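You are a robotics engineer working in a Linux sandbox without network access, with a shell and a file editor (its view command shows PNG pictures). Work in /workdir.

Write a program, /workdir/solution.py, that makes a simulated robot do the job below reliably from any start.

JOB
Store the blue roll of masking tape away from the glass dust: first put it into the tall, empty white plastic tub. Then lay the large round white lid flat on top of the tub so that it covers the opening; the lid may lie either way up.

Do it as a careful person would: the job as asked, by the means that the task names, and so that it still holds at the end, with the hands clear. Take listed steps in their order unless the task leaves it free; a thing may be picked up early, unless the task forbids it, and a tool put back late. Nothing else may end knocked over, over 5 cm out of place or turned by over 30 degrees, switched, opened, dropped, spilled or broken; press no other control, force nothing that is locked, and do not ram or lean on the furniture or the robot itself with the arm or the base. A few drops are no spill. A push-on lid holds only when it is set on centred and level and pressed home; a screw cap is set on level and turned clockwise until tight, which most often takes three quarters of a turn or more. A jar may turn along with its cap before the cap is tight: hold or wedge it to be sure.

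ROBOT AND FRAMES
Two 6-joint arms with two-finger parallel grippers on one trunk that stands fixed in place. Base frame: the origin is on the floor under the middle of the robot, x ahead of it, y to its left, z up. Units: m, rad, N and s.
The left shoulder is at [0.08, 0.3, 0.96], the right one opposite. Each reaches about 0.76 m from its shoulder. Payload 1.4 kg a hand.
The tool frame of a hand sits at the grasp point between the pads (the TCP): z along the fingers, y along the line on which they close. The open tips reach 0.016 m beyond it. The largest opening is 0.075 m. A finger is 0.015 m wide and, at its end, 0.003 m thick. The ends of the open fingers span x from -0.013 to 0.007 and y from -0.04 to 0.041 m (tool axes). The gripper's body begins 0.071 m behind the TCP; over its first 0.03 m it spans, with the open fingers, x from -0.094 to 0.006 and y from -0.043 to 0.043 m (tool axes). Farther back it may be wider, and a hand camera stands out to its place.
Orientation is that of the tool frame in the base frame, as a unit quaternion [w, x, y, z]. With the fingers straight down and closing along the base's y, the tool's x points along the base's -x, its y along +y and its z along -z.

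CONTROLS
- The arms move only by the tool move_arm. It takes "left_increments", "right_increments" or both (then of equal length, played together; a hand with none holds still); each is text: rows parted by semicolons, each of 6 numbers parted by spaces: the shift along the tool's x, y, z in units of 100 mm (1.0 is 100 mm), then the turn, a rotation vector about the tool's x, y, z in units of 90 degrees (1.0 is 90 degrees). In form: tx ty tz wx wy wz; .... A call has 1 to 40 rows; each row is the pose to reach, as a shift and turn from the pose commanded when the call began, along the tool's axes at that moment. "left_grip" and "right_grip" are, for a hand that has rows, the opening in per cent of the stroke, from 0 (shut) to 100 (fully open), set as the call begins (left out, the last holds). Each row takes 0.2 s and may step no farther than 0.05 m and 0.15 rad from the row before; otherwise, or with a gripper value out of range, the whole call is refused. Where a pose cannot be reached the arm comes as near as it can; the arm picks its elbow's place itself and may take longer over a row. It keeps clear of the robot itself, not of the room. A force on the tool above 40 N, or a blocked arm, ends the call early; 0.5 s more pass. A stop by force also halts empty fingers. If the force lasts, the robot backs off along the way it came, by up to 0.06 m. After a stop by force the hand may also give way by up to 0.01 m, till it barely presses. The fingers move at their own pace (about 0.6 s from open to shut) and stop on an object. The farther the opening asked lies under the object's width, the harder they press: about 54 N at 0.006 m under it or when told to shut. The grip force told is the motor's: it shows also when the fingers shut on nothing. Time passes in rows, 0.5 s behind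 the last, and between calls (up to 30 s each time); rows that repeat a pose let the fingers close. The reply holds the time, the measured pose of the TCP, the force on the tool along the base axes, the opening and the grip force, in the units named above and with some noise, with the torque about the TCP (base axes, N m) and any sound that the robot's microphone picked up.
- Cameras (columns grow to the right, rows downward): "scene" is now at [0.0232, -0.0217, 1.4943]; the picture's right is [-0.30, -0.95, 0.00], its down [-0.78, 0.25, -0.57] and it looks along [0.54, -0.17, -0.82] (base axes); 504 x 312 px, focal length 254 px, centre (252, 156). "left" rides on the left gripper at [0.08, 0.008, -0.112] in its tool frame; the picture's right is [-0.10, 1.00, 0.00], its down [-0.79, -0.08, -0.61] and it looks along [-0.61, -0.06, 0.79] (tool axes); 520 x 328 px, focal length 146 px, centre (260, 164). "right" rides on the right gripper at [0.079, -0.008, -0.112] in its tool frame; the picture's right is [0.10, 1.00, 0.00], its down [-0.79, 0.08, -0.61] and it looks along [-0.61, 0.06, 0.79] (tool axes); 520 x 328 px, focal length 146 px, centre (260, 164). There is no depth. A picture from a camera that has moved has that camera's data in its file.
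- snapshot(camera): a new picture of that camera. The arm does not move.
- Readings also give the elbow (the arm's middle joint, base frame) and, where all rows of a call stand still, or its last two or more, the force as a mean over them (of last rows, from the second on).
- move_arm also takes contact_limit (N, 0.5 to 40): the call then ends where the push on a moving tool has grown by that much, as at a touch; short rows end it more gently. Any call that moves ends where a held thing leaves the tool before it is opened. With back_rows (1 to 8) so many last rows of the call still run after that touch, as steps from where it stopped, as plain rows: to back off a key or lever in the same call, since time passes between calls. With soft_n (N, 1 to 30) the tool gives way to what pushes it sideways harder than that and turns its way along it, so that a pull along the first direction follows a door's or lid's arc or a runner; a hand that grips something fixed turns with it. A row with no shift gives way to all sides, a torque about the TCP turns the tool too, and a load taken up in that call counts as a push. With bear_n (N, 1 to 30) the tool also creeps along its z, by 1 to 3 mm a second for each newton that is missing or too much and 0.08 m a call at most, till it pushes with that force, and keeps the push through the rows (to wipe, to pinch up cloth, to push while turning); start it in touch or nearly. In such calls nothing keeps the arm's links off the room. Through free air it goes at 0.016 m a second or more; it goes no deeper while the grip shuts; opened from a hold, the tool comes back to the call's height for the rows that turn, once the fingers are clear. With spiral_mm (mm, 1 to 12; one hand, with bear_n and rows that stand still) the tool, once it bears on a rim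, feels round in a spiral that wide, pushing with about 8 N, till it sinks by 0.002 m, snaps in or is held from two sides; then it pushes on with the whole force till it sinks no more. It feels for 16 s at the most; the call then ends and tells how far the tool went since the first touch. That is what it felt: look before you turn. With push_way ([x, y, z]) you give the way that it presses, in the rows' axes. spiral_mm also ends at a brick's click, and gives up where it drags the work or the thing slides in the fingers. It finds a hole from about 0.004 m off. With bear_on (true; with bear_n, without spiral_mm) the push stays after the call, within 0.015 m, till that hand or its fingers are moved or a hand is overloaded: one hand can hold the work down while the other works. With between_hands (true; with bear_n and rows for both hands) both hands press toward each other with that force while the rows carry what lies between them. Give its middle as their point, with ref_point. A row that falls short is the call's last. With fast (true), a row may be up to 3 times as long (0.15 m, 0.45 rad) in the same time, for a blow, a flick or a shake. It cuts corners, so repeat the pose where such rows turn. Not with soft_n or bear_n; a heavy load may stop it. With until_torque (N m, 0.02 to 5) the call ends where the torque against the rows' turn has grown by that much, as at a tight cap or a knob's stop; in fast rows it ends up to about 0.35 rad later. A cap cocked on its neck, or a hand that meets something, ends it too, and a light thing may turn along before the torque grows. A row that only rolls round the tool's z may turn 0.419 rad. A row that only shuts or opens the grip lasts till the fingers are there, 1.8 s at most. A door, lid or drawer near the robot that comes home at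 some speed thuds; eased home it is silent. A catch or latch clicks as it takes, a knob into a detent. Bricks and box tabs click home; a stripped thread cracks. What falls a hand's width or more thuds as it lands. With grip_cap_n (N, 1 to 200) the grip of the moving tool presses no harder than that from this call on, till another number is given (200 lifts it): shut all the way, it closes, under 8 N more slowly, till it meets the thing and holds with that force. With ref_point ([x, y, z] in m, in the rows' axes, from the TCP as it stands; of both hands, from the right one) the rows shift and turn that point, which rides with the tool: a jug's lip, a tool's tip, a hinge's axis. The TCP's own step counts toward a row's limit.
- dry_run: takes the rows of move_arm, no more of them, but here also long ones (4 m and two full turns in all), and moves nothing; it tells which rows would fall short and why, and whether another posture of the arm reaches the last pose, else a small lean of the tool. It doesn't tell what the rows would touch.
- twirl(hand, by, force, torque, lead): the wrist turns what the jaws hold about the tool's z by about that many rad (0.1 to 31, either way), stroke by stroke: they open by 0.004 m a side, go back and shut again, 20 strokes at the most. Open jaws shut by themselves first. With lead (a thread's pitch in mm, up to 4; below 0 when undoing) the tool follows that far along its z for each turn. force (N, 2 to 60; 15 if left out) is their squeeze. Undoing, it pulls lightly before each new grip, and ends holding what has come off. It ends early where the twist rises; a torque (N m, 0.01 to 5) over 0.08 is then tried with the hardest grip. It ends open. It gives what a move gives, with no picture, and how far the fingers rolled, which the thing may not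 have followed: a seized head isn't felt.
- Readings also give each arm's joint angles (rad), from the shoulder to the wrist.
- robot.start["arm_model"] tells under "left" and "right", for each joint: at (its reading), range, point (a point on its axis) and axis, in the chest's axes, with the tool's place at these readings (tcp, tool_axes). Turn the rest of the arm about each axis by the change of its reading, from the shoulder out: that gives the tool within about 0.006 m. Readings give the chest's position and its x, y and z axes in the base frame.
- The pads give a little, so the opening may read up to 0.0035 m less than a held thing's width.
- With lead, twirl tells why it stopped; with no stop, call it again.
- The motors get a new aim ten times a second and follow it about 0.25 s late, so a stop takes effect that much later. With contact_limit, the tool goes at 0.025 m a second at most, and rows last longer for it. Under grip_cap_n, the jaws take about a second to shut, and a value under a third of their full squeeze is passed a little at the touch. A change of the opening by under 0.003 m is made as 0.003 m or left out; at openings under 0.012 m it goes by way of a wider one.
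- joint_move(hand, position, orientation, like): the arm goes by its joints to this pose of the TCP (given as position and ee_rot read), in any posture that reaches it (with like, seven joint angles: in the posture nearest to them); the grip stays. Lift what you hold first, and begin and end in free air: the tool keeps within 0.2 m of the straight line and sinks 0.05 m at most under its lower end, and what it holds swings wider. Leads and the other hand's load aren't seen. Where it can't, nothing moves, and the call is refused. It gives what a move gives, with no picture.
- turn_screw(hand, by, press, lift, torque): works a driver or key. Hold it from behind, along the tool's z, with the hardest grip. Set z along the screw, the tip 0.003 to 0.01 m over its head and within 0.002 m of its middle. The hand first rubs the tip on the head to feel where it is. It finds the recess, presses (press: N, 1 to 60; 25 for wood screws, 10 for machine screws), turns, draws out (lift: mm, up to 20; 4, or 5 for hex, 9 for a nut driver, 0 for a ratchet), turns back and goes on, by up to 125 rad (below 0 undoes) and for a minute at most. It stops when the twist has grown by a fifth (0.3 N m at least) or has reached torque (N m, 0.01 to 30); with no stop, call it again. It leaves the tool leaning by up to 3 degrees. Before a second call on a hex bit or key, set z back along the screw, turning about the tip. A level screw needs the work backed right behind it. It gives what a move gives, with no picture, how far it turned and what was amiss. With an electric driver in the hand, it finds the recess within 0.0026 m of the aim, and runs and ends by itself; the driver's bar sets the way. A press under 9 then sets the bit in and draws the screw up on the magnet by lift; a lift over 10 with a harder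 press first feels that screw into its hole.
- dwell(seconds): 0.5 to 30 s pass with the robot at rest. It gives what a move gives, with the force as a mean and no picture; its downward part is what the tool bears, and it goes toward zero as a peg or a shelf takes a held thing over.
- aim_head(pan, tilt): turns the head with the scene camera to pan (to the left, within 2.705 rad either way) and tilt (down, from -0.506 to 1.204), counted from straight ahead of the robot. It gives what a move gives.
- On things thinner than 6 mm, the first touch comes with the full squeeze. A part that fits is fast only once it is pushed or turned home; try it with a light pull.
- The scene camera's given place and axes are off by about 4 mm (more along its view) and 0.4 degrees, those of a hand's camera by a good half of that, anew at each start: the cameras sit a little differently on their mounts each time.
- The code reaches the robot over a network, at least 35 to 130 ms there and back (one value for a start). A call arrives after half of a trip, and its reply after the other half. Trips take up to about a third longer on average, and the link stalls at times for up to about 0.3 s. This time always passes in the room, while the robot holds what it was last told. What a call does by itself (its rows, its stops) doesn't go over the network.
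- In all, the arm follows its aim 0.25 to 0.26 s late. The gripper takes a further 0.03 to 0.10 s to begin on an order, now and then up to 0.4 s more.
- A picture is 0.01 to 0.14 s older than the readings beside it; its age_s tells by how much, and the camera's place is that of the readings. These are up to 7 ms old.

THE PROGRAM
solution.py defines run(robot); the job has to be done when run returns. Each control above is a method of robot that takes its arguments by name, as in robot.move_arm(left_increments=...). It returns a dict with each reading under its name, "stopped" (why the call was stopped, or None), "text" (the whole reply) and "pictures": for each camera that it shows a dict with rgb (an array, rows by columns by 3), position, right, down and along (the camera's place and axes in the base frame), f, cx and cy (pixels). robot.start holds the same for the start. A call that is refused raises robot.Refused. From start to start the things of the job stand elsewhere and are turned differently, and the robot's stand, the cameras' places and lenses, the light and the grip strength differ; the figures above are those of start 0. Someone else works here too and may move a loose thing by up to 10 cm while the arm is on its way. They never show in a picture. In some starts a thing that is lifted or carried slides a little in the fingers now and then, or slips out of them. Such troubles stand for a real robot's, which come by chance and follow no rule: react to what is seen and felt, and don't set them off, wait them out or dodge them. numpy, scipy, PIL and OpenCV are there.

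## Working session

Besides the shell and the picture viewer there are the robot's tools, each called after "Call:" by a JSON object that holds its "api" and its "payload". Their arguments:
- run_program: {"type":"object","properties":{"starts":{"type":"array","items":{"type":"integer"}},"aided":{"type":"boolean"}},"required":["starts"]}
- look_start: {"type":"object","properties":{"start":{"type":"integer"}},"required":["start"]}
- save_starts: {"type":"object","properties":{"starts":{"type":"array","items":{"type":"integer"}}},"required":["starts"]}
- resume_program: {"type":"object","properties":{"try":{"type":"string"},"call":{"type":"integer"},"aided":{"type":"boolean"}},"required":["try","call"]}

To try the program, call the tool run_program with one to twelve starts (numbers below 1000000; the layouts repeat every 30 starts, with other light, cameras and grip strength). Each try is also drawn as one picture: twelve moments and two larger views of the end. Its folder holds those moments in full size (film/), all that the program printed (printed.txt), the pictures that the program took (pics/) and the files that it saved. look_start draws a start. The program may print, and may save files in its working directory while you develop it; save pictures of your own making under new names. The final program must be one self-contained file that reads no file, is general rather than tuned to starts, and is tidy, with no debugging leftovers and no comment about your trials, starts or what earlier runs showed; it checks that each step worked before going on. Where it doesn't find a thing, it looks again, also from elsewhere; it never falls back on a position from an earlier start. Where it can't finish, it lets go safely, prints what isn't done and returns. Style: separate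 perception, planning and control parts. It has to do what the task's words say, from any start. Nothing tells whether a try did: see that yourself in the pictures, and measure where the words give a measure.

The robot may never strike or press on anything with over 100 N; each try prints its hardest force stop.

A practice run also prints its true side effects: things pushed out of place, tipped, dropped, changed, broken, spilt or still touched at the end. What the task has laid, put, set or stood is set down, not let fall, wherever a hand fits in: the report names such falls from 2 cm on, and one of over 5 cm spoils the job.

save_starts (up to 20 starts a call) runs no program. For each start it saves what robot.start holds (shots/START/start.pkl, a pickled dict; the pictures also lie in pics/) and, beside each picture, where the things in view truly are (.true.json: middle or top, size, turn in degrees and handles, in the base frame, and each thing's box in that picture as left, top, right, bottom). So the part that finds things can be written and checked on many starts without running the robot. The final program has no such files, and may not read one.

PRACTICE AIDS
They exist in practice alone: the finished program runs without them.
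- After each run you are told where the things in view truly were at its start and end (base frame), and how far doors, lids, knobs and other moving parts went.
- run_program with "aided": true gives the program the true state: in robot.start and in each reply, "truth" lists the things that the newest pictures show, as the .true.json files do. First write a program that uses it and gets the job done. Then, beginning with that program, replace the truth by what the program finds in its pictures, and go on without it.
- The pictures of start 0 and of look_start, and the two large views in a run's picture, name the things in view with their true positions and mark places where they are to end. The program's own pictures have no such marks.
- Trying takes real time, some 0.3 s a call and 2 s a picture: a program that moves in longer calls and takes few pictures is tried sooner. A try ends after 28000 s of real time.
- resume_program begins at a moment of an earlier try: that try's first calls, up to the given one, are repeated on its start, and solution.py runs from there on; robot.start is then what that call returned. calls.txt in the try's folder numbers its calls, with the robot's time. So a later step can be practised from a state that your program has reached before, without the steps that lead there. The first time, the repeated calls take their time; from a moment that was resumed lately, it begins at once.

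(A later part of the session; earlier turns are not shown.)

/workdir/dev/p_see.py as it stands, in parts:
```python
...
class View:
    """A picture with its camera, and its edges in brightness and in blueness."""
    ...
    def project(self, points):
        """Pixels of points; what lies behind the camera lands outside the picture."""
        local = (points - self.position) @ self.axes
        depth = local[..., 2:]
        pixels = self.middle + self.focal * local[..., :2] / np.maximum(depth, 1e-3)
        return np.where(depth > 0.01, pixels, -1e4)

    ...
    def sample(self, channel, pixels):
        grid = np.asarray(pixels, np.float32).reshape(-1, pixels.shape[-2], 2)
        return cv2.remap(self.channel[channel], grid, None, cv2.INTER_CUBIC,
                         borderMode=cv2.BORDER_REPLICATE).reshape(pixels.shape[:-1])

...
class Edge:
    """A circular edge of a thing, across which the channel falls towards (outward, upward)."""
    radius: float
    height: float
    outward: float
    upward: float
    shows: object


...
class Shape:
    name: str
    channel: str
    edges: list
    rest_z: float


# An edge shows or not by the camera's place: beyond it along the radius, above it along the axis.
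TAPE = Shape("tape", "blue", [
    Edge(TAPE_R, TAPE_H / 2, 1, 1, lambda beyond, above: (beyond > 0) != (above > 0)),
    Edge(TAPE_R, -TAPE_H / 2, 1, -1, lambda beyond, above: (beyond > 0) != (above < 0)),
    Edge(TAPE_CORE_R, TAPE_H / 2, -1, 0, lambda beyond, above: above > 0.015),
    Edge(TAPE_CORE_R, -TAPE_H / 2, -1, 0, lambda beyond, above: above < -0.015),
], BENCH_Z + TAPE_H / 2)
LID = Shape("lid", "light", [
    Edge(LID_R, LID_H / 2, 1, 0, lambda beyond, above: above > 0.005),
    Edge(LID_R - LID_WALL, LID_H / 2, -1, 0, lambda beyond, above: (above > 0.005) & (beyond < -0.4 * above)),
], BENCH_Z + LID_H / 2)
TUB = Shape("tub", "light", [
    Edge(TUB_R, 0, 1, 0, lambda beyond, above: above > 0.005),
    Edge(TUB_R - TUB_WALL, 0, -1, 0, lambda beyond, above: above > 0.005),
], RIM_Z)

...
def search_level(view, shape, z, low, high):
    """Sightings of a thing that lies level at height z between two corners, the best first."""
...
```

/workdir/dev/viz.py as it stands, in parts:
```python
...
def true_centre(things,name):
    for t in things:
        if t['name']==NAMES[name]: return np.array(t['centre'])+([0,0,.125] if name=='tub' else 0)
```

```bash
cd /workdir; python3 -c "
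import pickle,numpy as np,json
np.set_printoptions(precision=3,suppress=True,linewidth=200)
s=pickle.load(open('shots/0/start.pkl','rb'))
print({k:(v if k not in('pictures','arm_model') else '...') for k,v in s.items()})
print(json.dumps(s['arm_model']['right']))
"; cat dev/e5.py; cat dev/t4.py; cat dev/e3.py | head -80
```

```text
{'stopped': None, 'text': 't: 0.0\nleft_position: [0.3957, 0.3003, 0.8861]\nleft_ee_rot: [-0.003, 0.004, 1.0, 0.005]\nleft_ft_force: [-1.5, -1.2, -0.2]\nleft_torque: [0.0, 0.01, 0.0]\nleft_width: 0.075\nleft_gripper_force: 0.0\nleft_joint angles: [0.005, 0.466, 0.0, 1.625, 1.058, 1.581, -0.003]\nleft_elbow: [0.198, 0.2989, 1.1959]\nright_position: [0.3064, -0.3004, 0.8845]\nright_ee_rot: [0.003, -0.004, 1.0, -0.003]\nright_ft_force: [-0.1, 0.4, -0.2]\nright_torque: [0.01, 0.02, 0.03]\nright_width: 0.075\nright_gripper_force: 0.1\nright_joint angles: [0.003, 0.138, 0.0, 2.066, 0.934, 1.578, -0.005]\nright_elbow: [0.1159, -0.3, 1.2219]\nchest position: [-0.0002, 0.0, 0.9601]\nchest axes: [[1.0, 0.0, 0.0], [0.0, 1.0, 0.0], [0.0, 0.0, 1.0]]\nhead pan, tilt: [-0.304, 0.965]', 't': 0.0, 'left_position': [0.3957, 0.3003, 0.8861], 'left_ee_rot': [-0.003, 0.004, 1.0, 0.005], 'left_ft_force': [-1.5, -1.2, -0.2], 'left_torque': [0.0, 0.01, 0.0], 'left_width': 0.075, 'left_gripper_force': 0.0, 'left_joint angles': [0.005, 0.466, 0.0, 1.625, 1.058, 1.581, -0.003], 'left_elbow': [0.198, 0.2989, 1.1959], 'right_position': [0.3064, -0.3004, 0.8845], 'right_ee_rot': [0.003, -0.004, 1.0, -0.003], 'right_ft_force': [-0.1, 0.4, -0.2], 'right_torque': [0.01, 0.02, 0.03], 'right_width': 0.075, 'right_gripper_force': 0.1, 'right_joint angles': [0.003, 0.138, 0.0, 2.066, 0.934, 1.578, -0.005], 'right_elbow': [0.1159, -0.3, 1.2219], 'chest position': [-0.0002, 0.0, 0.9601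], 'chest axes': [[1.0, 0.0, 0.0], [0.0, 1.0, 0.0], [0.0, 0.0, 1.0]], 'head pan, tilt': [-0.304, 0.965], 'pictures': '...', 'arm_model': '...'}
{"at": [0.00436, 0.13736, 0.0, 2.06612, 0.93323, 1.57813, -0.00454], "range": [[-2.58309, 3.01942], [-1.53589, 2.05949], [0.0, 0.0], [0.03491, 3.05433], [-1.53589, 1.53589], [0.03491, 3.10669], [-2.05949, 2.05949]], "point": [[0.06, -0.3, -0.0409], [0.08, -0.2999, 0.0], [0.08, -0.2999, 0.0], [0.1161, -0.2997, 0.2615], [0.3492, -0.2987, 0.1651], [0.3891, -0.2986, 0.0913], [0.3497, -0.299, 0.0558]], "axis": [[0.0, 0.0, 1.0], [-0.0043, 1.0, 0.0], [0.0, 0.0, 0.0], [-0.0043, 1.0, 0.0], [-0.0043, 1.0, 0.0], [-1.0, -0.0043, -0.005], [0.005, -0.0074, -1.0]], "slides": [false, false, false, false, false, false, false], "tcp": [0.3064, -0.3004, -0.0755], "tool_axes": [[-1.0, -0.0088, -0.0049], [-0.0088, 0.9999, -0.0074], [0.005, -0.0074, -1.0]]}
def run(robot):
    b=Bot(robot); b.park()
    b.take(robot.aim_head(pan=0,tilt=0.95)); b.snap('scene','parked')
    tape,lid,tub=[np.array(b.truth(n)['centre']) for n in ('masking tape','kiln wash tub lid','kiln wash tub')]
    azf=lambda c,y:np.degrees(np.arctan2(c[1]-y,c[0]-0.06))
    R=ori(azf(tape,.3),20,0); g=tape+0.047*R[:,1]; g[2]=0.762
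    for dz in (0.2,0.1,0.05):
        b.goj('left',g+[0,0,dz],R,grip=60,tag='tape'); b.snap('left','tape')
    b.go('left',g+[0,0,.2],R)
    b.goj('left',[0.15,0.53,1.07],ori(69,25,0))
    az=azf(tub,-.3); e=np.array([np.cos(np.radians(az)),np.sin(np.radians(az)),0])
    for roll,tilt,z,d in ((0,45,1.12,0),(90,45,1.12,0),(90,30,1.05,-.03),(-90,45,1.12,0)):
        b.goj('right',np.r_[tub[:2],z]+d*e,ori(az,tilt,roll),tag='tub',grip=35); b.snap('right','tub')
    b.goj('right',[0.4,-0.05,1.1],ori(35,40,0))
    R=ori(azf(lid,-.3)+14,35,0); g=lid+0.105*R[:,1]; g[2]=0.759
    for dz in (0.2,0.1,0.05):
        b.goj('right',g+[0,0,dz],R,tag='lid'); b.snap('right','lid')
    b.go('right',g+[0,0,.25],R)
    if robot.start['pictures']['scene']['f']>250:
        b.take(robot.aim_head(pan=0,tilt=1.0))
        for roll,grip in ((-45,33),(-135+20,33),(45,33),(45,70)):
            R=ori(92,88,roll); c=np.array([0.27,0.10,1.25])
            b.goj('right',c+0.044*R[:,0],R,grip=grip,tag='side'); b.snap('scene','side')
    b.save()
import time,see as S
from viz import *
np.set_printoptions(precision=1,suppress=True,linewidth=200)
ims=[]
for i in range(30):
    s=pickle.load(open(f'../shots/{i}/start.pkl','rb')); T=json.load(open(f'../shots/{i}/pics/000_scene.true.json'))['things']
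    v=S.View(s['pictures']['scene']); out='%2d'%i; fits=[]; t0=time.time()
    for sh in (S.TAPE,S.LID,S.TUB):
        f=S.search_level(v,sh,sh.rest_z,(0.1,-0.7),(0.85,0.7)); c=true_centre(T,sh.name)
        oth=[g for g in f if np.linalg.norm(g.ring.centre-f[0].ring.centre)>0.02]
        out+=' | %s %.2f (%.2f) %s'%(sh.name,f[0].score,oth[0].score if oth else 0,(f[0].ring.centre-c)[:2]*1000 if c is not None else None); fits.append((sh,f[0]))
    print(out,'%.1fs'%(time.time()-t0))
def truth(b,name):
    for t in b.log[-1][1]['truth'] if b.log else b.r.start['truth']:
        if t['name']==name: return t
def run(robot):
    b=Bot(robot)
    b.snap('scene')
    lid=np.array(truth(b,'kiln wash tub lid')['centre']); tub=np.array(truth(b,'kiln wash tub')['centre'])
    sh=np.array([0.06,-0.3,0])
    az=np.degrees(np.arctan2(*(lid-sh)[1::-1]))
    T=30
    R=ori(az+14,T,0); g=lid+0.105*R[:,1]; g[2]=0.759
    b.go('right',[0.40,-0.1,1.06],ori(az,T,0),grip=40)
    b.go('right',g+[0,0,0.08],R); b.go('right',g+[0,0,0.08],R)
    b.snap('right','pre'); b.snap('scene','pre')
    b.go('right',g+[0,0,0.02],R,step=0.01); b.go('right',g+[0,0,0.02],R,step=0.01)
    b.snap('right','at')
    b.go('right',g,R,step=0.01); b.go('right',g,R,step=0.01)
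    b.snap('right','at'); b.snap('scene','at')
    b.go('right',g,R,grip=0); b.go('right',g,R,grip=0)
    b.snap('right','held')
    b.go('right',g+[0,0,0.06],R); b.snap('right','held'); b.snap('scene','held')
    print(truth(b,'kiln wash tub lid'))
    b.go('right',[g[0]-0.03,g[1]-0.02,1.04],R)
    az2=np.degrees(np.arctan2(*(tub-sh)[1::-1]))
    R=ori(az2+14,T,0); c=tub+0.105*R[:,1]; c[2]=1.04
    b.go('right',c,R); b.go('right',c,R); b.snap('right','over'); b.snap('scene','over')
    for z in [1.02,1.012,1.008]:
        t=truth(b,'kiln wash tub lid'); print(t)
        p,_=b.pose('right'); c=p+tub-np.array(t['centre']); c[2]=z
        b.go('right',c,R,step=0.01);b.go('right',c,R,step=0.01); b.snap('right','over')
    b.snap('scene','over'); print(truth(b,'kiln wash tub lid'))
    r=b.go('right',c,R,grip=30); print(r['text'])
    b.snap('right','rel');print(truth(b,'kiln wash tub lid'))
    b.go('right',c+[0,0,0.06],R); b.snap('right','after'); b.snap('scene','after')
    b.save()
```

View /workdir/runs/005_start11/film.png

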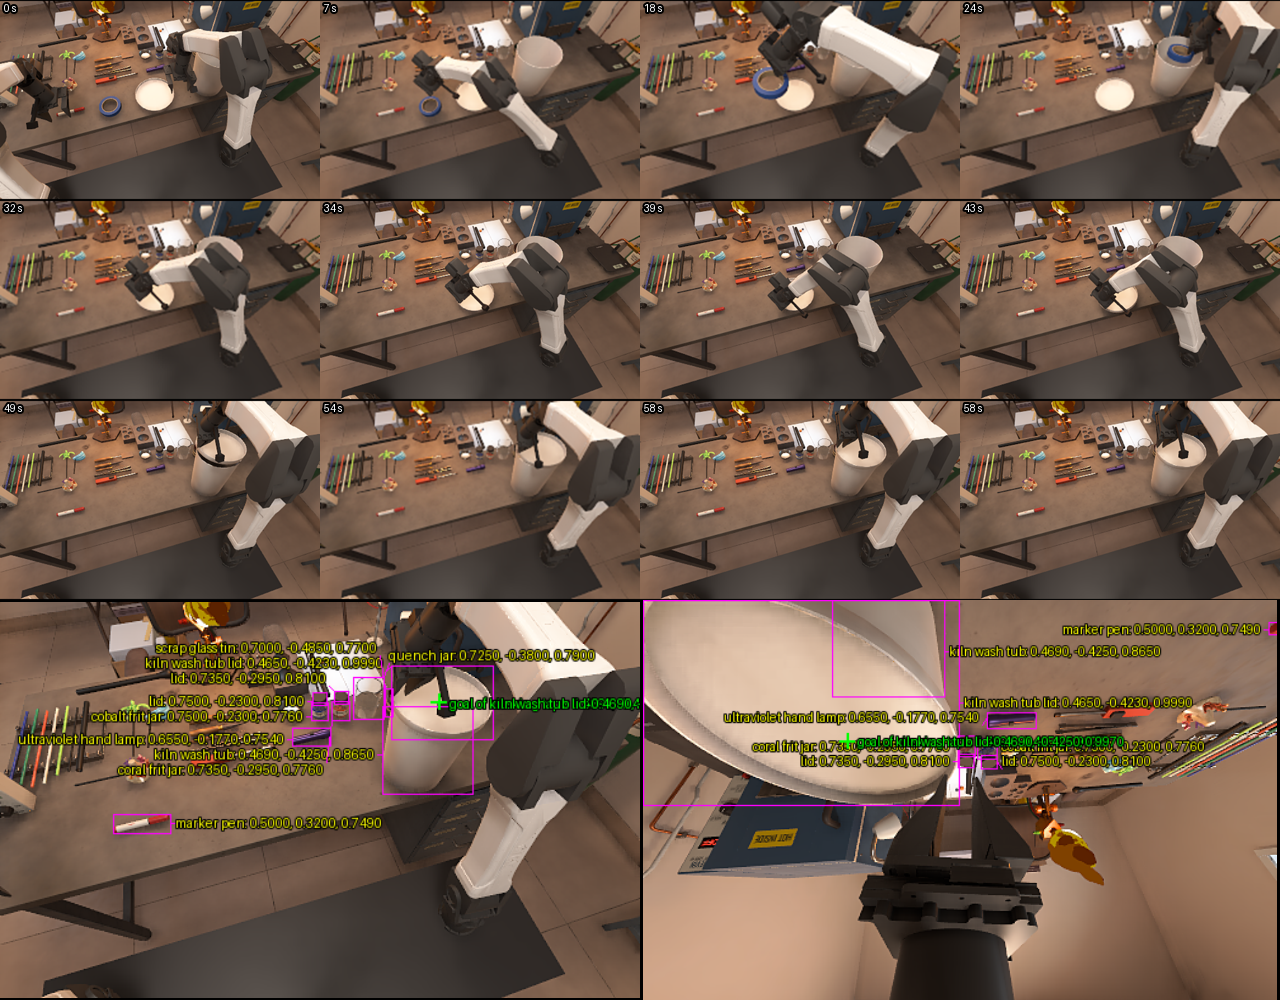

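```bash
cd /workdir/dev; cat > p_head.py <<'EOF'
"""Put the roll of masking tape into the tub, then lay the lid flat on the tub.

Parts: geometry, perception (rings of known size in pictures), planning (arm model, holds,
ways), control (moves and looks) and the job itself.
"""
from dataclasses import dataclass, replace

import cv2
import numpy as np
from scipy.optimize import least_squares
from scipy.spatial import cKDTree
from scipy.spatial.transform import Rotation

# Sizes of the things, in m.
BENCH_Z = 0.74
TAPE_R, TAPE_CORE_R, TAPE_HOLE_R, TAPE_H = 0.056, 0.0405, 0.038, 0.025
LID_R, LID_WALL, LID_H = 0.106, 0.0025, 0.018
TUB_R, TUB_FOOT_R, TUB_WALL, TUB_H = 0.1, 0.083, 0.003, 0.25
RIM_Z = BENCH_Z + TUB_H


class Setback(Exception):
    """A step did not work out; the job may try it again."""


# ---------------------------------------------------------------------------- geometry

UP = np.array([0.0, 0.0, 1.0])
FINGERS_DOWN = np.diag([-1.0, 1.0, -1.0])


def turn(vector):
    """Rotation matrix (or matrices) of a rotation vector."""
    return Rotation.from_rotvec(vector).as_matrix()


def turn_vector(matrix):
    return Rotation.from_matrix(matrix).as_rotvec()


def unit(v):
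    return v / np.maximum(np.linalg.norm(v, axis=-1, keepdims=True), 1e-12)


def turn_onto(a, b):
    """The smallest rotation that takes direction a to direction b."""
    axis = np.cross(a, b)
    return turn(unit(axis) * np.arctan2(np.linalg.norm(axis), a @ b))


def at_height(point, z):
    return np.array([point[0], point[1], z])


def flat_distance(a, b):
    return np.hypot(a[..., 0] - b[..., 0], a[..., 1] - b[..., 1])


def short_of(wanted, value):
    return np.maximum(0.0, wanted - value)


@dataclass
class Pose:
    """A place and orientation of the tool, or a stack of them."""
    p: np.ndarray
    R: np.ndarray

    def __getitem__(self, index):
        return Pose(self.p[index], self.R[index])

    def shifted(self, by):
        return Pose(self.p + by, self.R)

    def turned(self, by):
        return Pose(self.p, by @ self.R)

    def place(self, points):
        """Points of the tool frame in the base frame."""
        return self.p[..., None, :] + points @ np.swapaxes(self.R, -1, -2)


@dataclass
class Ring:
    """Place of a round thing: its middle (of the tub: the rim's middle) and its axis."""
    centre: np.ndarray
    axis: np.ndarray

    def seen_from(self, pose):
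        return Ring(pose.R.T @ (self.centre - pose.p), pose.R.T @ self.axis)

    def carried_by(self, pose):
        return Ring(pose.p + pose.R @ self.centre, pose.R @ self.axis)

    def lean(self):
        return float(np.arccos(min(1.0, abs(self.axis[2]))))

    def circle(self, radius, height=0.0, count=36):
        first = unit(np.cross(self.axis, np.eye(3)[np.abs(self.axis).argmin()]))
        angles = np.linspace(0, 2 * np.pi, count, endpoint=False)[:, None]
        radial = np.cos(angles) * first + np.sin(angles) * np.cross(self.axis, first)
        return self.centre + radius * radial + height * self.axis


EOF
cat > p_plan.py <<'EOF'


# ---------------------------------------------------------------------------- planning

STROKE = 0.075          # largest opening of a gripper
CLUTTER_Z = 0.81        # ways through the air keep above the small things on the bench
YAWS = np.radians(np.arange(0, 360, 10))
UNFIT = 50.0            # cost from which on a posture is of no use


def box(xs, ys, zs):
    return np.array([[x, y, z] for x in xs for y in ys for z in zs])


def gripper_parts(width):
    """Corners of the convex parts of a gripper in its tool frame: fingers, slide and motor."""
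    finger = np.vstack([box((-0.008, 0.007), (0, 0.003), [0.016]),
                        box((-0.094, 0.012), (0, 0.028), [-0.05])]) + [0, width / 2, 0]
    return [finger, finger * [1, -1, 1],
            box((-0.094, 0.008), (-0.044, 0.044), (-0.08, -0.055)),
            box((-0.073, -0.015), (-0.025, 0.025), (-0.15, -0.08))]


CAMERA_PARTS = [box((-0.015, 0.071), (-0.012, 0.012), (-0.131, -0.111)),
                box((0.071, 0.103), (-0.022, 0.022), (-0.137, -0.105))]


def hand_points(width, spacing=0.012):
    """Points all over a hand, in its tool frame."""
    shares = np.linspace(0, 1, 10)[:, None, None, None]
    points = np.vstack([(part + shares * (part[:, None] - part)).reshape(-1, 3)
                        for part in gripper_parts(width) + CAMERA_PARTS])
    return points[np.unique(np.round(points / spacing), axis=0, return_index=True)[1]]


@dataclass
class Hold:
    """How a hand holds a thing, in its tool frame."""
    shape: Shape
    ring: Ring
    way_out: np.ndarray     # the open hand draws back this way
    thickness: float        # of what the fingers close on
    opening: float          # of the open hand
    cost: float = 0.0

    def points(self):
        return np.vstack([self.ring.circle(self.shape.radius, side * self.shape.height / 2)
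                          for side in (-1, 1)])

    def poses(self, centre, yaws):
        """Tool poses that have the thing level at this centre, turned by these angles."""
        R = turn(np.multiply.outer(yaws, UP)) @ turn_onto(FINGERS_DOWN @ self.ring.axis, UP) @ FINGERS_DOWN
        return Pose(centre - R @ self.ring.centre, R)

    def nearest_pose(self, centre, near):
        """Of those poses the one whose orientation is nearest to the given pose's."""
        R = turn_onto(near.R @ self.ring.axis, UP) @ near.R
        return Pose(centre - R @ self.ring.centre, R)


def wall_holds(shape):
    """Holds from above on the wall of a thing: on either side, with the fingers more or less aslant."""
    wall, opening, tip_height = {"tape": (TAPE_R - TAPE_HOLE_R, 0.045, 0.005),
                                 "lid": (LID_WALL, 0.028, 0.0045)}[shape.name]
    holds = []
    for slant in np.radians(np.arange(10, 46, 5)):
        axis = np.array([-np.sin(slant), 0, -np.cos(slant)])
        above_middle = tip_height - shape.height / 2 - axis @ [0.007, 0, 0.016]
        for side in (-1, 1):
            centre = np.array([0, side * (shape.radius - wall / 2), 0]) - above_middle * axis
            holds.append(Hold(shape, Ring(centre, axis), axis, wall, opening, 6 * (slant - 0.4) ** 2))
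    return holds


def face_holds():
    """Holds across the faces of the tape, from which it can hang down into the tub."""
    return [Hold(TAPE, Ring(np.array([-0.012, 0, 0.042]), np.array([0, side, 0])), -UP, TAPE_H, 0.06)
            for side in (-1.0, 1.0)]


class Arm:
    """Kinematics of one arm. Postures are stacked: one row of six joint angles each."""
    JOINTS = [0, 1, 3, 4, 5, 6]
    EASY = np.array([0.0, 0.5, 1.6, 0.5, np.pi / 2, 0.0])
    LEAST_BEND = 0.5        # a straighter elbow follows its aim badly
    LINK_RADIUS = 0.05

    def __init__(self, start, side):
        model = {key: np.array(value) for key, value in start["arm_model"][side].items()}
        origin, chest = np.array(start["chest position"]), np.array(start["chest axes"])
        self.outward = 1 if side == "left" else -1
        self.rest = model["at"][self.JOINTS]
        self.points = origin + model["point"][self.JOINTS] @ chest
        self.axes = unit(model["axis"][self.JOINTS] @ chest)
        self.tool = Pose(origin + model["tcp"] @ chest,
                         Rotation.from_matrix((model["tool_axes"] @ chest).T).as_matrix())
        self.low, self.high = (model["range"][self.JOINTS] + [0.06, -0.06]).T
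        self.low[2] = self.LEAST_BEND

    def chain(self, postures):
        """Tool poses, and for each joint a point on its axis and the axis."""
        R, shift = np.tile(np.eye(3), (len(postures), 1, 1)), np.zeros((len(postures), 3))
        points, axes = [], []
        for point, axis, angles in zip(self.points, self.axes, (postures - self.rest).T):
            points.append(R @ point + shift)
            axes.append(R @ axis)
            R = R @ turn(np.outer(angles, axis))
            shift = points[-1] - R @ point
        return Pose(R @ self.tool.p + shift, R @ self.tool.R), np.stack(points, 1), np.stack(axes, 1)

    def pose(self, posture):
        return self.chain(posture[None])[0][0]

    def solve(self, goals, seed=None, lever=0.1):
        """Postures nearest to the goal poses, and by how far they miss (turns count by the lever)."""
        if seed is None:
            seed = np.tile(self.EASY, (len(goals.p), 1))
            seed[:, 0] = np.arctan2(*(goals.p - self.points[0]).T[1::-1])
        postures = np.clip(np.broadcast_to(seed, (len(goals.p), 6)), self.low, self.high)
        for _ in range(30):
            poses, points, axes = self.chain(postures)
            error = np.hstack([goals.p - poses.p, lever * turn_vector(goals.R @ np.swapaxes(poses.R, 1, 2))])
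            rates = np.concatenate([np.cross(axes, poses.p[:, None] - points), lever * axes], axis=2)
            pull = (rates @ error[..., None])[..., 0]
            rates[((postures <= self.low) & (pull < 0)) | ((postures >= self.high) & (pull > 0))] = 0
            step = np.linalg.solve(rates @ np.swapaxes(rates, 1, 2) + 1e-4 * np.eye(6),
                                   rates @ error[..., None])[..., 0]
            largest = np.abs(step).max(axis=1, keepdims=True)
            postures = np.clip(postures + step / np.maximum(1, largest / 0.4), self.low, self.high)
            if largest.max() < 1e-4:
                break
        return postures, np.linalg.norm(error, axis=1)

    def reach(self, goal, seed=None, lever=0.1):
        postures, misses = self.solve(goal[None], seed, lever)
        return postures[0], misses[0]

    def strain(self, postures):
        """A cost that grows towards the ends of the joints' ranges and with a bent wrist."""
        room = np.minimum(postures - self.low, self.high - postures)
        return (10 * short_of(0.4, room) ** 2).sum(1) + (postures[:, 4] - self.EASY[4]) ** 2 \
            + 0.1 * postures[:, 5] ** 2

    def body(self, postures, tool_points, skew=np.eye(3)):
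        """Points of the hand and along forearm and wrist, and the radius round each."""
        poses, joints, _ = self.chain(postures)
        wrist = poses.place(np.array([[-0.044, 0, -0.168]]))
        shares = np.linspace(0, 1, 8)[:, None]
        links = np.hstack([joints[:, 2:3] + shares * (joints[:, 3:4] - joints[:, 2:3]), wrist])
        radii = np.r_[np.zeros(len(tool_points)), np.full(links.shape[1], self.LINK_RADIUS)]
        return np.hstack([poses.turned(skew).place(tool_points), links]), radii

    def parked(self):
        """A posture high up and out to the side, which leaves the bench in full view."""
        swing = turn(1.2 * self.outward * UP)
        place = at_height(self.points[0], 1.07) + swing @ [0.25, 0, 0]
        return self.reach(Pose(place, swing @ turn([0, -0.44, 0]) @ FINGERS_DOWN))[0]


def corner_distance(beside, above):
    return np.where((beside > 0) & (above > 0), np.hypot(beside, above), np.maximum(beside, above))


def room_round_tub(points, tub):
    return corner_distance(flat_distance(points, tub) - LID_R, points[..., 2] - tub[2])


def room_in_tub(points, tub):
    depth = tub[2] - points[..., 2]
    wall = TUB_R - TUB_WALL - (TUB_R - TUB_FOOT_R) * np.clip(depth / TUB_H, 0, 1)
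    return corner_distance(wall - flat_distance(points, tub), -depth)


def stance_costs(arm, holds, centre, tub, rises):
    """For each hold and yaw: the cost of being at the thing and higher up, and the first posture."""
    poses = [hold.poses(centre, YAWS) for hold in holds]
    poses = Pose(np.vstack([pose.p for pose in poses]), np.vstack([pose.R for pose in poses]))
    hand = hand_points(holds[0].opening, 0.03)
    cost, stances = np.repeat([hold.cost for hold in holds], len(YAWS)), []
    for rise in rises:
        postures, misses = arm.solve(poses.shifted(rise * UP), stances[-1] if stances else None)
        points, radii = arm.body(postures, hand)
        room = (room_round_tub(points, tub) - radii).min(1)
        cost = cost + (arm.strain(postures) + 4000 * short_of(0.05, room) ** 2) / len(rises) \
            + UNFIT * ((misses > 0.002) | (room < 0.015))
        stances.append(postures)
    return cost.reshape(len(holds), -1), stances[0].reshape(len(holds), -1, 6)


def densify(arm, corners, step=0.03, swing=0.1):
    """Postures along straight lines between the corners, near enough to each other for one row each."""
    path = [corners[0]]
    for corner in corners[1:]:
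        line = np.linspace(path[-1], corner, 9)
        poses = arm.chain(line)[0]
        shifts = np.linalg.norm(np.diff(poses.p, axis=0), axis=1)
        turns = np.linalg.norm(turn_vector(np.swapaxes(poses.R[:-1], 1, 2) @ poses.R[1:]), axis=1)
        count = int(np.ceil(8 * max(shifts.max() / step, turns.max() / swing, 0.01)))
        path.extend(np.linspace(path[-1], corner, count + 1)[1:])
    return np.array(path)


def way_through_air(arm, start, goal, tool_points, tub):
    """Corners of a short way between two postures that keeps clear of the tub and the bench."""
    def raised(posture, height, aside):
        pose = arm.pose(posture)
        place = at_height(pose.p, max(height, pose.p[2])) + aside * unit(at_height(pose.p - tub, 0))
        return arm.reach(Pose(place, pose.R), posture, lever=0.03)[0]

    def cost(corners):
        points, radii = arm.body(densify(arm, corners), tool_points)
        room = (np.minimum(room_round_tub(points, tub), points[..., 2] - CLUTTER_Z) - radii).min(1)
        touching = room.min() < min(0.01, room[0] - 0.005, room[-1] - 0.005)
        return 0.05 * len(room) + 1000 * (short_of(0.045, room) ** 2).sum() + UNFIT * touching

    ways = [[start, goal]]
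    for height in (0.92, 1.06, 1.12, 1.2):
        for aside in (0.0, 0.06):
            first, last = raised(start, height, aside), raised(goal, height, aside)
            ways += [[start, first, goal], [start, last, goal], [start, first, last, goal]]
    costs = [cost(way) for way in ways]
    if min(costs) >= UNFIT:
        raise Setback("there is no free way past the tub")
    return ways[int(np.argmin(costs))][1:]


def way_down(arm, posture, hold, middle, room_of, skew=np.eye(3), margin=0.01):
    """Postures that lower a held thing towards middle, as far as the hand keeps its margin.

    Also gives the height of the thing's lowest point at each of them."""
    load = hold.points()
    tool_points = np.vstack([load, hand_points(hold.thickness + RELEASE)])

    def survey(candidate):
        points, radii = arm.body(candidate[None], tool_points, skew)
        thing = points[0, :len(load)]
        return room_of(points[0]) - radii, thing.mean(0), thing[:, 2].min()

    def faults(candidate, previous, height):
        room, centre, _ = survey(candidate)
        return np.r_[short_of(2 * margin, room), 10 * (centre[2] - height),
                     0.15 * (centre - middle)[:2], 0.02 * (candidate - previous)]

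    path, heights = [np.clip(posture, arm.low + 1e-3, arm.high - 1e-3)], [survey(posture)[2]]
    while heights[-1] > middle[2] + 0.003:
        height = survey(path[-1])[1][2] - min(0.012, heights[-1] - middle[2])
        found = least_squares(faults, path[-1], bounds=(arm.low, arm.high), args=(path[-1], height),
                              max_nfev=12).x
        room, centre, lowest = survey(found)
        if room.min() < margin or centre[2] > height + 0.004:
            break
        path.append(found)
        heights.append(lowest)
    return np.array(path), np.array(heights)


RELEASE = 0.014         # the fingers open by this much to let go


def over_tub(arm, hold, tub):
    """A posture that has the held tape above the tub, with the rim in the hand camera's view."""
    bearing = np.arctan2(*(tub - arm.points[0])[1::-1])
    roll = -np.pi / 2 * np.round(hold.ring.axis[1])
    R = turn(bearing * UP) @ turn([0, -0.75, 0]) @ turn(roll * UP) @ FINGERS_DOWN
    lowest = ((hold.points() - hold.ring.centre) @ R[2]).min()
    return arm.reach(Pose(tub + (0.05 - lowest) * UP - R @ hold.ring.centre, R), lever=0.03)[0]


def way_into_tub(arm, posture, hold, tub, skew=np.eye(3)):
    floor = tub - (TUB_H - TUB_WALL) * UP
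    return way_down(arm, posture, hold, floor, lambda points: room_in_tub(points, tub), skew)
EOF
python3 - <<'EOF'
import re
s=open('p_see.py').read()
s=s.replace("""    edges: list
    rest_z: float
""","""    radius: float
    height: float
    edges: list
""")
s=s.replace('Shape("tape", "blue", [','Shape("tape", "blue", TAPE_R, TAPE_H, [').replace('], BENCH_Z + TAPE_H / 2)','])')
s=s.replace('Shape("lid", "light", [','Shape("lid", "light", LID_R, LID_H, [').replace('], BENCH_Z + LID_H / 2)','])')
s=s.replace('Shape("tub", "light", [','Shape("tub", "light", TUB_R, 0.0, [').replace('], RIM_Z)','])')
open('p_see.py','w').write(s)
EOF
cat p_head.py p_see.py p_plan.py > see.py
cat > t7.py <<'EOF'
import time,see as S
from viz import *
np.set_printoptions(precision=2,suppress=True,linewidth=200)
for i in range(0,30):
    s=pickle.load(open(f'../shots/{i}/start.pkl','rb')); T=sum([json.load(open(f'../shots/{i}/pics/000_{c}.true.json'))['things'] for c in ('scene','left','right')],[])
    tape,lid,tub=[true_centre(T,n) for n in ('tape','lid','tub')]
    A={h:S.Arm(s,h) for h in ('left','right')}
    if tub is None: print(i,'no tub'); continue
    out='%2d tub %s'%(i,tub[:2]); t0=time.time()
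    for h in (['right'] if i not in(19,21) else A):
      for hold in S.face_holds()+S.wall_holds(S.TAPE)[6:8]:
        q=S.over_tub(A[h],hold,tub); P,H=S.way_into_tub(A[h],q,hold,tub)
        out+=' | %s %.3f'%(h[0],H[-1]-.743)
    print(out,'%.1fs'%(time.time()-t0))
EOF
python3 t7.py
```

```text
 0 tub [ 0.5  -0.37] | r 0.052 | r 0.052 | r 0.119 | r 0.119 0.9s
 1 tub [ 0.54 -0.32] | r 0.052 | r 0.052 | r 0.119 | r 0.119 0.9s
 2 tub [ 0.57 -0.23] | r 0.051 | r 0.051 | r 0.118 | r 0.118 1.0s
 3 tub [ 0.52 -0.38] | r 0.052 | r 0.052 | r 0.119 | r 0.119 1.0s
 4 tub [ 0.47 -0.34] | r 0.052 | r 0.052 | r 0.119 | r 0.119 0.9s
 5 tub [ 0.49 -0.29] | r 0.052 | r 0.052 | r 0.119 | r 0.119 1.0s
 6 tub [ 0.48 -0.28] | r 0.052 | r 0.052 | r 0.119 | r 0.119 1.0s
 7 tub [ 0.53 -0.33] | r 0.052 | r 0.052 | r 0.119 | r 0.119 1.0s
 8 tub [ 0.52 -0.38] | r 0.052 | r 0.052 | r 0.119 | r 0.119 1.0s
 9 tub [ 0.52 -0.36] | r 0.052 | r 0.052 | r 0.119 | r 0.119 0.9s
10 tub [ 0.51 -0.35] | r 0.052 | r 0.052 | r 0.119 | r 0.119 0.9s
11 tub [ 0.47 -0.42] | r 0.052 | r 0.052 | r 0.119 | r 0.119 1.0s
12 tub [ 0.53 -0.33] | r 0.052 | r 0.052 | r 0.119 | r 0.119 0.9s
13 tub [ 0.52 -0.43] | r 0.052 | r 0.052 | r 0.119 | r 0.119 0.9s
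14 tub [ 0.44 -0.31] | r 0.052 | r 0.052 | r 0.119 | r 0.119 0.9s
15 tub [ 0.56 -0.27] | r 0.052 | r 0.052 | r 0.118 | r 0.118 1.0s
16 tub [ 0.53 -0.45] | r 0.052 | r 0.052 | r 0.119 | r 0.119 0.9s
17 tub [ 0.53 -0.27] | r 0.052 | r 0.052 | r 0.119 | r 0.119 0.9s
18 tub [ 0.51 -0.38] | r 0.052 | r 0.052 | r 0.119 | r 0.119 0.9s
19 tub [ 0.62 -0.15] | l 0.147 | l 0.209 | l 0.116 | l 0.162 | r 0.086 | r 0.086 | r 0.115 | r 0.115 1.3s
20 tub [ 0.56 -0.36] | r 0.052 | r 0.051 | r 0.118 | r 0.118 0.9s
21 tub [0.59 0.05] | l 0.099 | l 0.099 | l 0.114 | l 0.113 | r 0.141 | r 0.141 | r 0.123 | r 0.123 1.6s
22 tub [ 0.44 -0.47] | r 0.052 | r 0.052 | r 0.119 | r 0.119 0.9s
23 tub [ 0.49 -0.29] | r 0.052 | r 0.052 | r 0.119 | r 0.119 0.9s
24 tub [ 0.54 -0.41] | r 0.052 | r 0.052 | r 0.119 | r 0.119 0.9s
25 tub [ 0.54 -0.28] | r 0.052 | r 0.052 | r 0.119 | r 0.119 0.9s
26 tub [ 0.46 -0.44] | r 0.052 | r 0.052 | r 0.119 | r 0.119 0.9s
27 tub [ 0.48 -0.32] | r 0.052 | r 0.052 | r 0.119 | r 0.119 0.9s
28 tub [ 0.55 -0.41] | r 0.052 | r 0.052 | r 0.118 | r 0.118 1.0s
29 tub [ 0.51 -0.29] | r 0.052 | r 0.052 | r 0.119 | r 0.119 0.9s
```

```bash
cd /workdir/dev; cat > t8.py <<'EOF'
import time,see as S,sys
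from viz import *
np.set_printoptions(precision=3,suppress=True,linewidth=200)
for i,hi in ((0,0),(20,1),(0,2)):
    s=pickle.load(open(f'../shots/{i}/start.pkl','rb')); T=sum([json.load(open(f'../shots/{i}/pics/000_{c}.true.json'))['things'] for c in ('scene','left','right')],[])
    tub=true_centre(T,'tub'); A=S.Arm(s,'right'); hold=(S.face_holds()+S.wall_holds(S.TAPE)[6:8])[hi]
    q=S.over_tub(A,hold,tub); P,H=S.way_into_tub(A,q,hold,tub)
    tp=np.vstack([hold.points(),S.hand_points(.039)])
    for q,h in list(zip(P,H))[::-1][::2][::-1]:
        pts,rad=A.body(q[None],tp); room=S.room_in_tub(pts[0],tub)-rad; p=A.pose(q); k=room.argmin()
        print('%.3f'%(h-.743),q,'tcp',p.p-tub,'z',p.R[:,2],'room %.3f'%room.min(),tp[k] if k<len(tp) else k-len(tp))
    print(len(tp))
EOF
python3 t8.py
```

```text
0.297 [-0.053 -0.021  1.542  0.873  1.642 -1.494] tcp [-0.03  -0.007  0.13 ] z [ 0.673 -0.107 -0.732] room 0.082 [-0.048  0.013  0.085]
0.271 [-0.054  0.011  1.565  0.877  1.64  -1.494] tcp [-0.029 -0.007  0.108] z [ 0.629 -0.103 -0.77 ] room 0.066 [-0.055  0.013  0.078]
0.246 [-0.055  0.047  1.585  0.877  1.637 -1.494] tcp [-0.027 -0.008  0.085] z [ 0.585 -0.099 -0.805] room 0.053 [0.036 0.013 0.07 ]
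0.221 [-0.056  0.086  1.605  0.874  1.634 -1.494] tcp [-0.025 -0.008  0.063] z [ 0.54  -0.094 -0.836] room 0.043 [-0.067  0.013  0.052]
0.196 [-0.057  0.129  1.622  0.866  1.631 -1.495] tcp [-0.023 -0.008  0.04 ] z [ 0.495 -0.089 -0.864] room 0.040 [0.044 0.013 0.042]
0.171 [-0.059  0.174  1.638  0.856  1.628 -1.496] tcp [-0.022 -0.008  0.017] z [ 0.451 -0.084 -0.888] room 0.026 [-0.065  0.038 -0.028]
0.146 [-0.115  0.247  1.61   0.857  1.544 -1.455] tcp [-0.017 -0.019 -0.007] z [ 0.415 -0.022 -0.91 ] room 0.020 [-0.075  0.041 -0.035]
0.122 [-0.171  0.345  1.54   0.892  1.412 -1.383] tcp [-0.01  -0.021 -0.032] z [ 0.373  0.096 -0.923] room 0.020 [-0.084  0.044 -0.043]
0.097 [-0.186  0.452  1.455  0.962  1.422 -1.342] tcp [-0.009 -0.029 -0.055] z [ 0.289  0.097 -0.952] room 0.019 [-0.094  0.048 -0.05 ]
0.074 [-0.149  0.644  1.224  1.178  1.503 -1.322] tcp [-0.008 -0.027 -0.076] z [ 0.104  0.052 -0.993] room 0.017 [-0.094  0.048 -0.05 ]
0.052 [-0.106  0.757  1.136  1.261  1.617 -1.339] tcp [-0.009 -0.027 -0.097] z [-0.017 -0.045 -0.999] room 0.011 [-0.094 -0.048 -0.05 ]
564
0.297 [-0.204  0.22   1.275  0.899  1.511  1.507] tcp [-0.027  0.015  0.13 ] z [ 0.677 -0.079 -0.732] room 0.082 [-0.048 -0.013  0.085]
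0.271 [-0.203  0.25   1.295  0.903  1.513  1.506] tcp [-0.026  0.015  0.108] z [ 0.637 -0.072 -0.768] room 0.066 [-0.055 -0.013  0.078]
0.246 [-0.202  0.283  1.313  0.905  1.515  1.506] tcp [-0.024  0.015  0.085] z [ 0.596 -0.065 -0.8  ] room 0.053 [-0.048  0.013  0.085]
0.221 [-0.201  0.319  1.33   0.903  1.518  1.506] tcp [-0.022  0.014  0.062] z [ 0.555 -0.059 -0.83 ] room 0.043 [-0.067 -0.013  0.052]
0.196 [-0.2    0.357  1.345  0.897  1.52   1.507] tcp [-0.021  0.014  0.04 ] z [ 0.515 -0.053 -0.856] room 0.040 [ 0.044 -0.013  0.042]
0.171 [-0.199  0.398  1.359  0.889  1.523  1.508] tcp [-0.019  0.014  0.017] z [ 0.475 -0.047 -0.879] room 0.024 [-0.065 -0.038 -0.028]
0.147 [-0.145  0.473  1.311  0.9    1.625  1.456] tcp [-0.01   0.022 -0.008] z [ 0.428 -0.117 -0.896] room 0.020 [-0.075 -0.041 -0.035]
0.122 [-0.094  0.563  1.243  0.923  1.765  1.365] tcp [-0.003  0.022 -0.034] z [ 0.374 -0.229 -0.899] room 0.020 [-0.094 -0.048 -0.05 ]
0.097 [-0.1    0.7    1.075  1.06   1.697  1.315] tcp [ 0.     0.03  -0.055] z [ 0.286 -0.155 -0.946] room 0.018 [-0.094 -0.048 -0.05 ]
0.074 [-0.13   0.923  0.746  1.319  1.62   1.313] tcp [ 0.002  0.028 -0.076] z [ 0.145 -0.068 -0.987] room 0.016 [-0.094 -0.048 -0.05 ]
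0.051 [-0.162  1.07   0.564  1.476  1.524  1.643] tcp [ 0.007  0.028 -0.097] z [ 0.039  0.041 -0.998] room 0.010 [-0.094 -0.048 -0.05 ]
564
0.297 [-0.028  0.197  1.35   0.848  1.659  0.095] tcp [0.004 0.047 0.089] z [ 0.673 -0.107 -0.732] room 0.069 [ 0.06  -0.047 -0.003]
0.276 [-0.03   0.234  1.373  0.85   1.655  0.096] tcp [0.005 0.047 0.065] z [ 0.628 -0.103 -0.771] room 0.054 [ 0.06  -0.047 -0.003]
0.255 [-0.031  0.273  1.393  0.847  1.651  0.096] tcp [0.005 0.047 0.041] z [ 0.583 -0.099 -0.806] room 0.038 [0.007 0.019 0.016]
0.234 [-0.033  0.316  1.412  0.84   1.647  0.096] tcp [0.005 0.047 0.016] z [ 0.538 -0.094 -0.837] room 0.024 [ 0.009  0.031 -0.006]
0.213 [-0.05   0.362  1.425  0.828  1.628  0.104] tcp [ 0.007  0.043 -0.007] z [ 0.498 -0.082 -0.863] room 0.017 [ 0.01   0.038 -0.028]
0.189 [-0.099  0.418  1.409  0.849  1.541  0.144] tcp [ 0.006  0.037 -0.027] z [ 0.45  -0.015 -0.893] room 0.018 [ 0.008  0.041 -0.035]
0.155 [-0.156  0.528  1.305  0.974  1.396  0.231] tcp [ 0.002  0.04  -0.044] z [ 0.348  0.121 -0.93 ] room 0.018 [ 0.012  0.048 -0.05 ]
0.119 [-0.24   0.625  1.26   1.004  1.164  0.325] tcp [ 0.006  0.042 -0.059] z [ 0.316  0.33  -0.889] room 0.013 [ 0.103 -0.022 -0.105]
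564
```

```bash
cd /workdir/dev; cat > t9.py <<'EOF'
import time,see as S
from viz import *
np.set_printoptions(precision=2,suppress=True,linewidth=200)
def feats(v,sh,ring):
    if sh is S.TAPE: P=ring.circle(.048,.0125)
    else: P=np.vstack([ring.circle(r*sh.radius,0,24) for r in (.3,.6,.8)])
    px=v.project(P); b=v.sample('blue',px)-np.median(v.channel['blue']); l=v.sample('light',px)-np.median(v.channel['light'])
    return np.percentile(b if sh is S.TAPE else l,[10,30,50])
data=[]
for i in range(0,30,2):
    s=pickle.load(open(f'../shots/{i}/start.pkl','rb')); T=json.load(open(f'../shots/{i}/pics/000_scene.true.json'))['things']
    data.append((i,s['pictures']['scene'],T))
for st in (8,14,5,26):
    for tag,r in pickle.load(open(f'../runs/007_start{st}/log.pkl','rb')):
        if tag=='parked' and r['pictures']: data.append((100+st,r['pictures']['scene'],r['truth']))
for i,pic,T in data:
    v=S.View(pic); out='%3d'%i
    for sh,z in ((S.TAPE,.7525),(S.LID,.749),(S.TUB,.99)):
        f=S.search_level(v,sh,z,(0.1,-0.7),(0.85,0.7)); c=true_centre(T,sh.name)
        if c is None: continue
        tr=[g for g in f if np.linalg.norm(g.ring.centre-c)<0.02][:1]; fa=[g for g in f if np.linalg.norm(g.ring.centre-c)>0.03][:1]
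        out+=' | %s'%sh.name+''.join(' T%.2f %s'%(g.score,feats(v,sh,g.ring)) for g in tr)+''.join(' F%.2f %s'%(g.score,feats(v,sh,g.ring)) for g in fa)
    print(out)
EOF
python3 t9.py
```

```text
  0 | tape T0.80 [0.39 0.45 0.48] F0.44 [-0.34 -0.25 -0.19] | lid T0.86 [0.8  0.84 0.84] F0.38 [0.44 0.46 0.48] | tub T0.51 [-0.46 -0.03  0.51] F0.40 [-0.29 -0.1  -0.02]
  2 | tape T0.69 [0.09 0.3  0.36] F0.57 [-0.34 -0.29 -0.21] | lid T0.83 [0.7  0.73 0.74] F0.44 [-0.2  -0.1   0.03] | tub T0.77 [0.39 0.43 0.46] F0.42 [-0.53 -0.01  0.18]
  4 | tape T0.82 [0.44 0.48 0.5 ] F0.54 [-0.32 -0.23 -0.18] | lid T0.84 [0.82 0.85 0.86] F0.56 [-0.12  0.11  0.15] | tub T0.82 [0.46 0.52 0.53] F0.44 [-0.23 -0.02  0.02]
  6 | tape T0.77 [0.34 0.42 0.44] F0.50 [-0.32 -0.2  -0.17] | lid T0.84 [0.77 0.82 0.84] F0.44 [-0.27 -0.15  0.03] | tub T0.78 [0.44 0.48 0.5 ] F0.43 [-0.26 -0.02  0.06]
  8 | tape T0.81 [0.52 0.54 0.57] F0.47 [-0.32 -0.15 -0.12] | lid T0.89 [0.76 0.78 0.8 ] F0.39 [-0.2  -0.04  0.07] | tub T0.55 [-0.47 -0.1   0.47] F0.41 [-0.08  0.01  0.07]
 10 | tape T0.84 [0.39 0.41 0.43] F0.43 [-0.38 -0.23 -0.15] | lid T0.80 [0.82 0.86 0.88] F0.37 [-0.49 -0.3  -0.14] | tub T0.60 [-0.43 -0.09  0.48] F0.40 [-0.06  0.01  0.08]
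 12 | tape T0.86 [0.41 0.44 0.48] F0.54 [-0.37 -0.29 -0.23] | lid T0.77 [0.72 0.75 0.77] F0.45 [-0.55 -0.3   0.07] | tub T0.65 [-0.47  0.08  0.38] F0.49 [-0.57 -0.55 -0.53]
 14 | tape T0.78 [0.45 0.47 0.48] F0.46 [-0.3  -0.22 -0.15] | lid T0.87 [0.85 0.87 0.89] F0.45 [-0.44  0.22  0.39] | tub T0.74 [-0.66 -0.49 -0.38] F0.41 [-0.07  0.01  0.08]
 16 | tape T0.85 [0.44 0.5  0.53] F0.56 [-0.33 -0.25 -0.19] | lid T0.77 [0.78 0.81 0.82] F0.52 [-0.61 -0.45 -0.16] | tub F0.51 [-0.59 -0.28 -0.11]
 18 | tape T0.86 [0.46 0.52 0.53] F0.60 [-0.34 -0.2  -0.16] | lid T0.90 [0.81 0.86 0.88] F0.54 [-0.44 -0.37  0.19] | tub T0.57 [-0.41 -0.01  0.5 ] F0.48 [-0.56 -0.51 -0.36]
 20 | tape T0.86 [0.45 0.48 0.5 ] F0.54 [-0.32 -0.2  -0.14] | lid T0.90 [0.83 0.87 0.88] F0.45 [-0.54 -0.44 -0.05] | tub T0.69 [-0.14  0.47  0.5 ] F0.45 [-0.6  -0.54 -0.38]
 22 | tape T0.82 [0.45 0.45 0.47] F0.53 [-0.35 -0.19 -0.15] | lid T0.93 [0.81 0.83 0.84] F0.47 [-0.82 -0.68 -0.59] | tub F0.46 [-0.01  0.77  0.83]
 24 | tape T0.82 [0.43 0.49 0.53] F0.58 [-0.28 -0.2  -0.18] | lid T0.87 [0.78 0.82 0.83] F0.50 [-0.03  0.03  0.07] | tub F0.49 [-0.54 -0.09  0.18]
 26 | tape T0.87 [0.37 0.43 0.44] F0.55 [-0.4  -0.22 -0.16] | lid T0.83 [0.83 0.86 0.88] F0.49 [-0.23  0.    0.05] | tub F0.48 [-0.31 -0.11 -0.05]
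 28 | tape T0.80 [0.42 0.51 0.54] F0.51 [-0.29 -0.2  -0.14] | lid T0.89 [0.78 0.82 0.83] F0.50 [-0.59 -0.48 -0.42] | tub T0.57 [0.03 0.48 0.51] F0.49 [-0.49 -0.46 -0.44]
108 | tape T0.81 [0.51 0.53 0.56] F0.50 [-0.28 -0.19 -0.14] | lid T0.89 [0.77 0.79 0.8 ] F0.50 [-0.38 -0.21 -0.05] | tub T0.83 [0.42 0.47 0.5 ] F0.41 [-0.37 -0.02  0.12]
114 | tape T0.81 [0.43 0.45 0.47] F0.47 [-0.33 -0.21 -0.14] | lid T0.85 [0.83 0.86 0.88] F0.48 [-0.35 -0.16  0.06] | tub T0.84 [0.47 0.52 0.54] F0.44 [-0.32 -0.1  -0.06]
105 | tape T0.81 [0.46 0.48 0.5 ] F0.43 [-0.32 -0.19 -0.14] | lid T0.83 [0.81 0.85 0.87] F0.43 [-0.36 -0.04  0.12] | tub T0.73 [0.47 0.51 0.53] F0.42 [-0.27 -0.08 -0.03]
126 | tape T0.85 [0.39 0.42 0.47] F0.59 [-0.29 -0.19 -0.14] | lid T0.80 [0.81 0.84 0.86] F0.47 [-0.21  0.11  0.15] | tub T0.83 [0.47 0.51 0.52] F0.50 [-0.28 -0.03  0.13]
```

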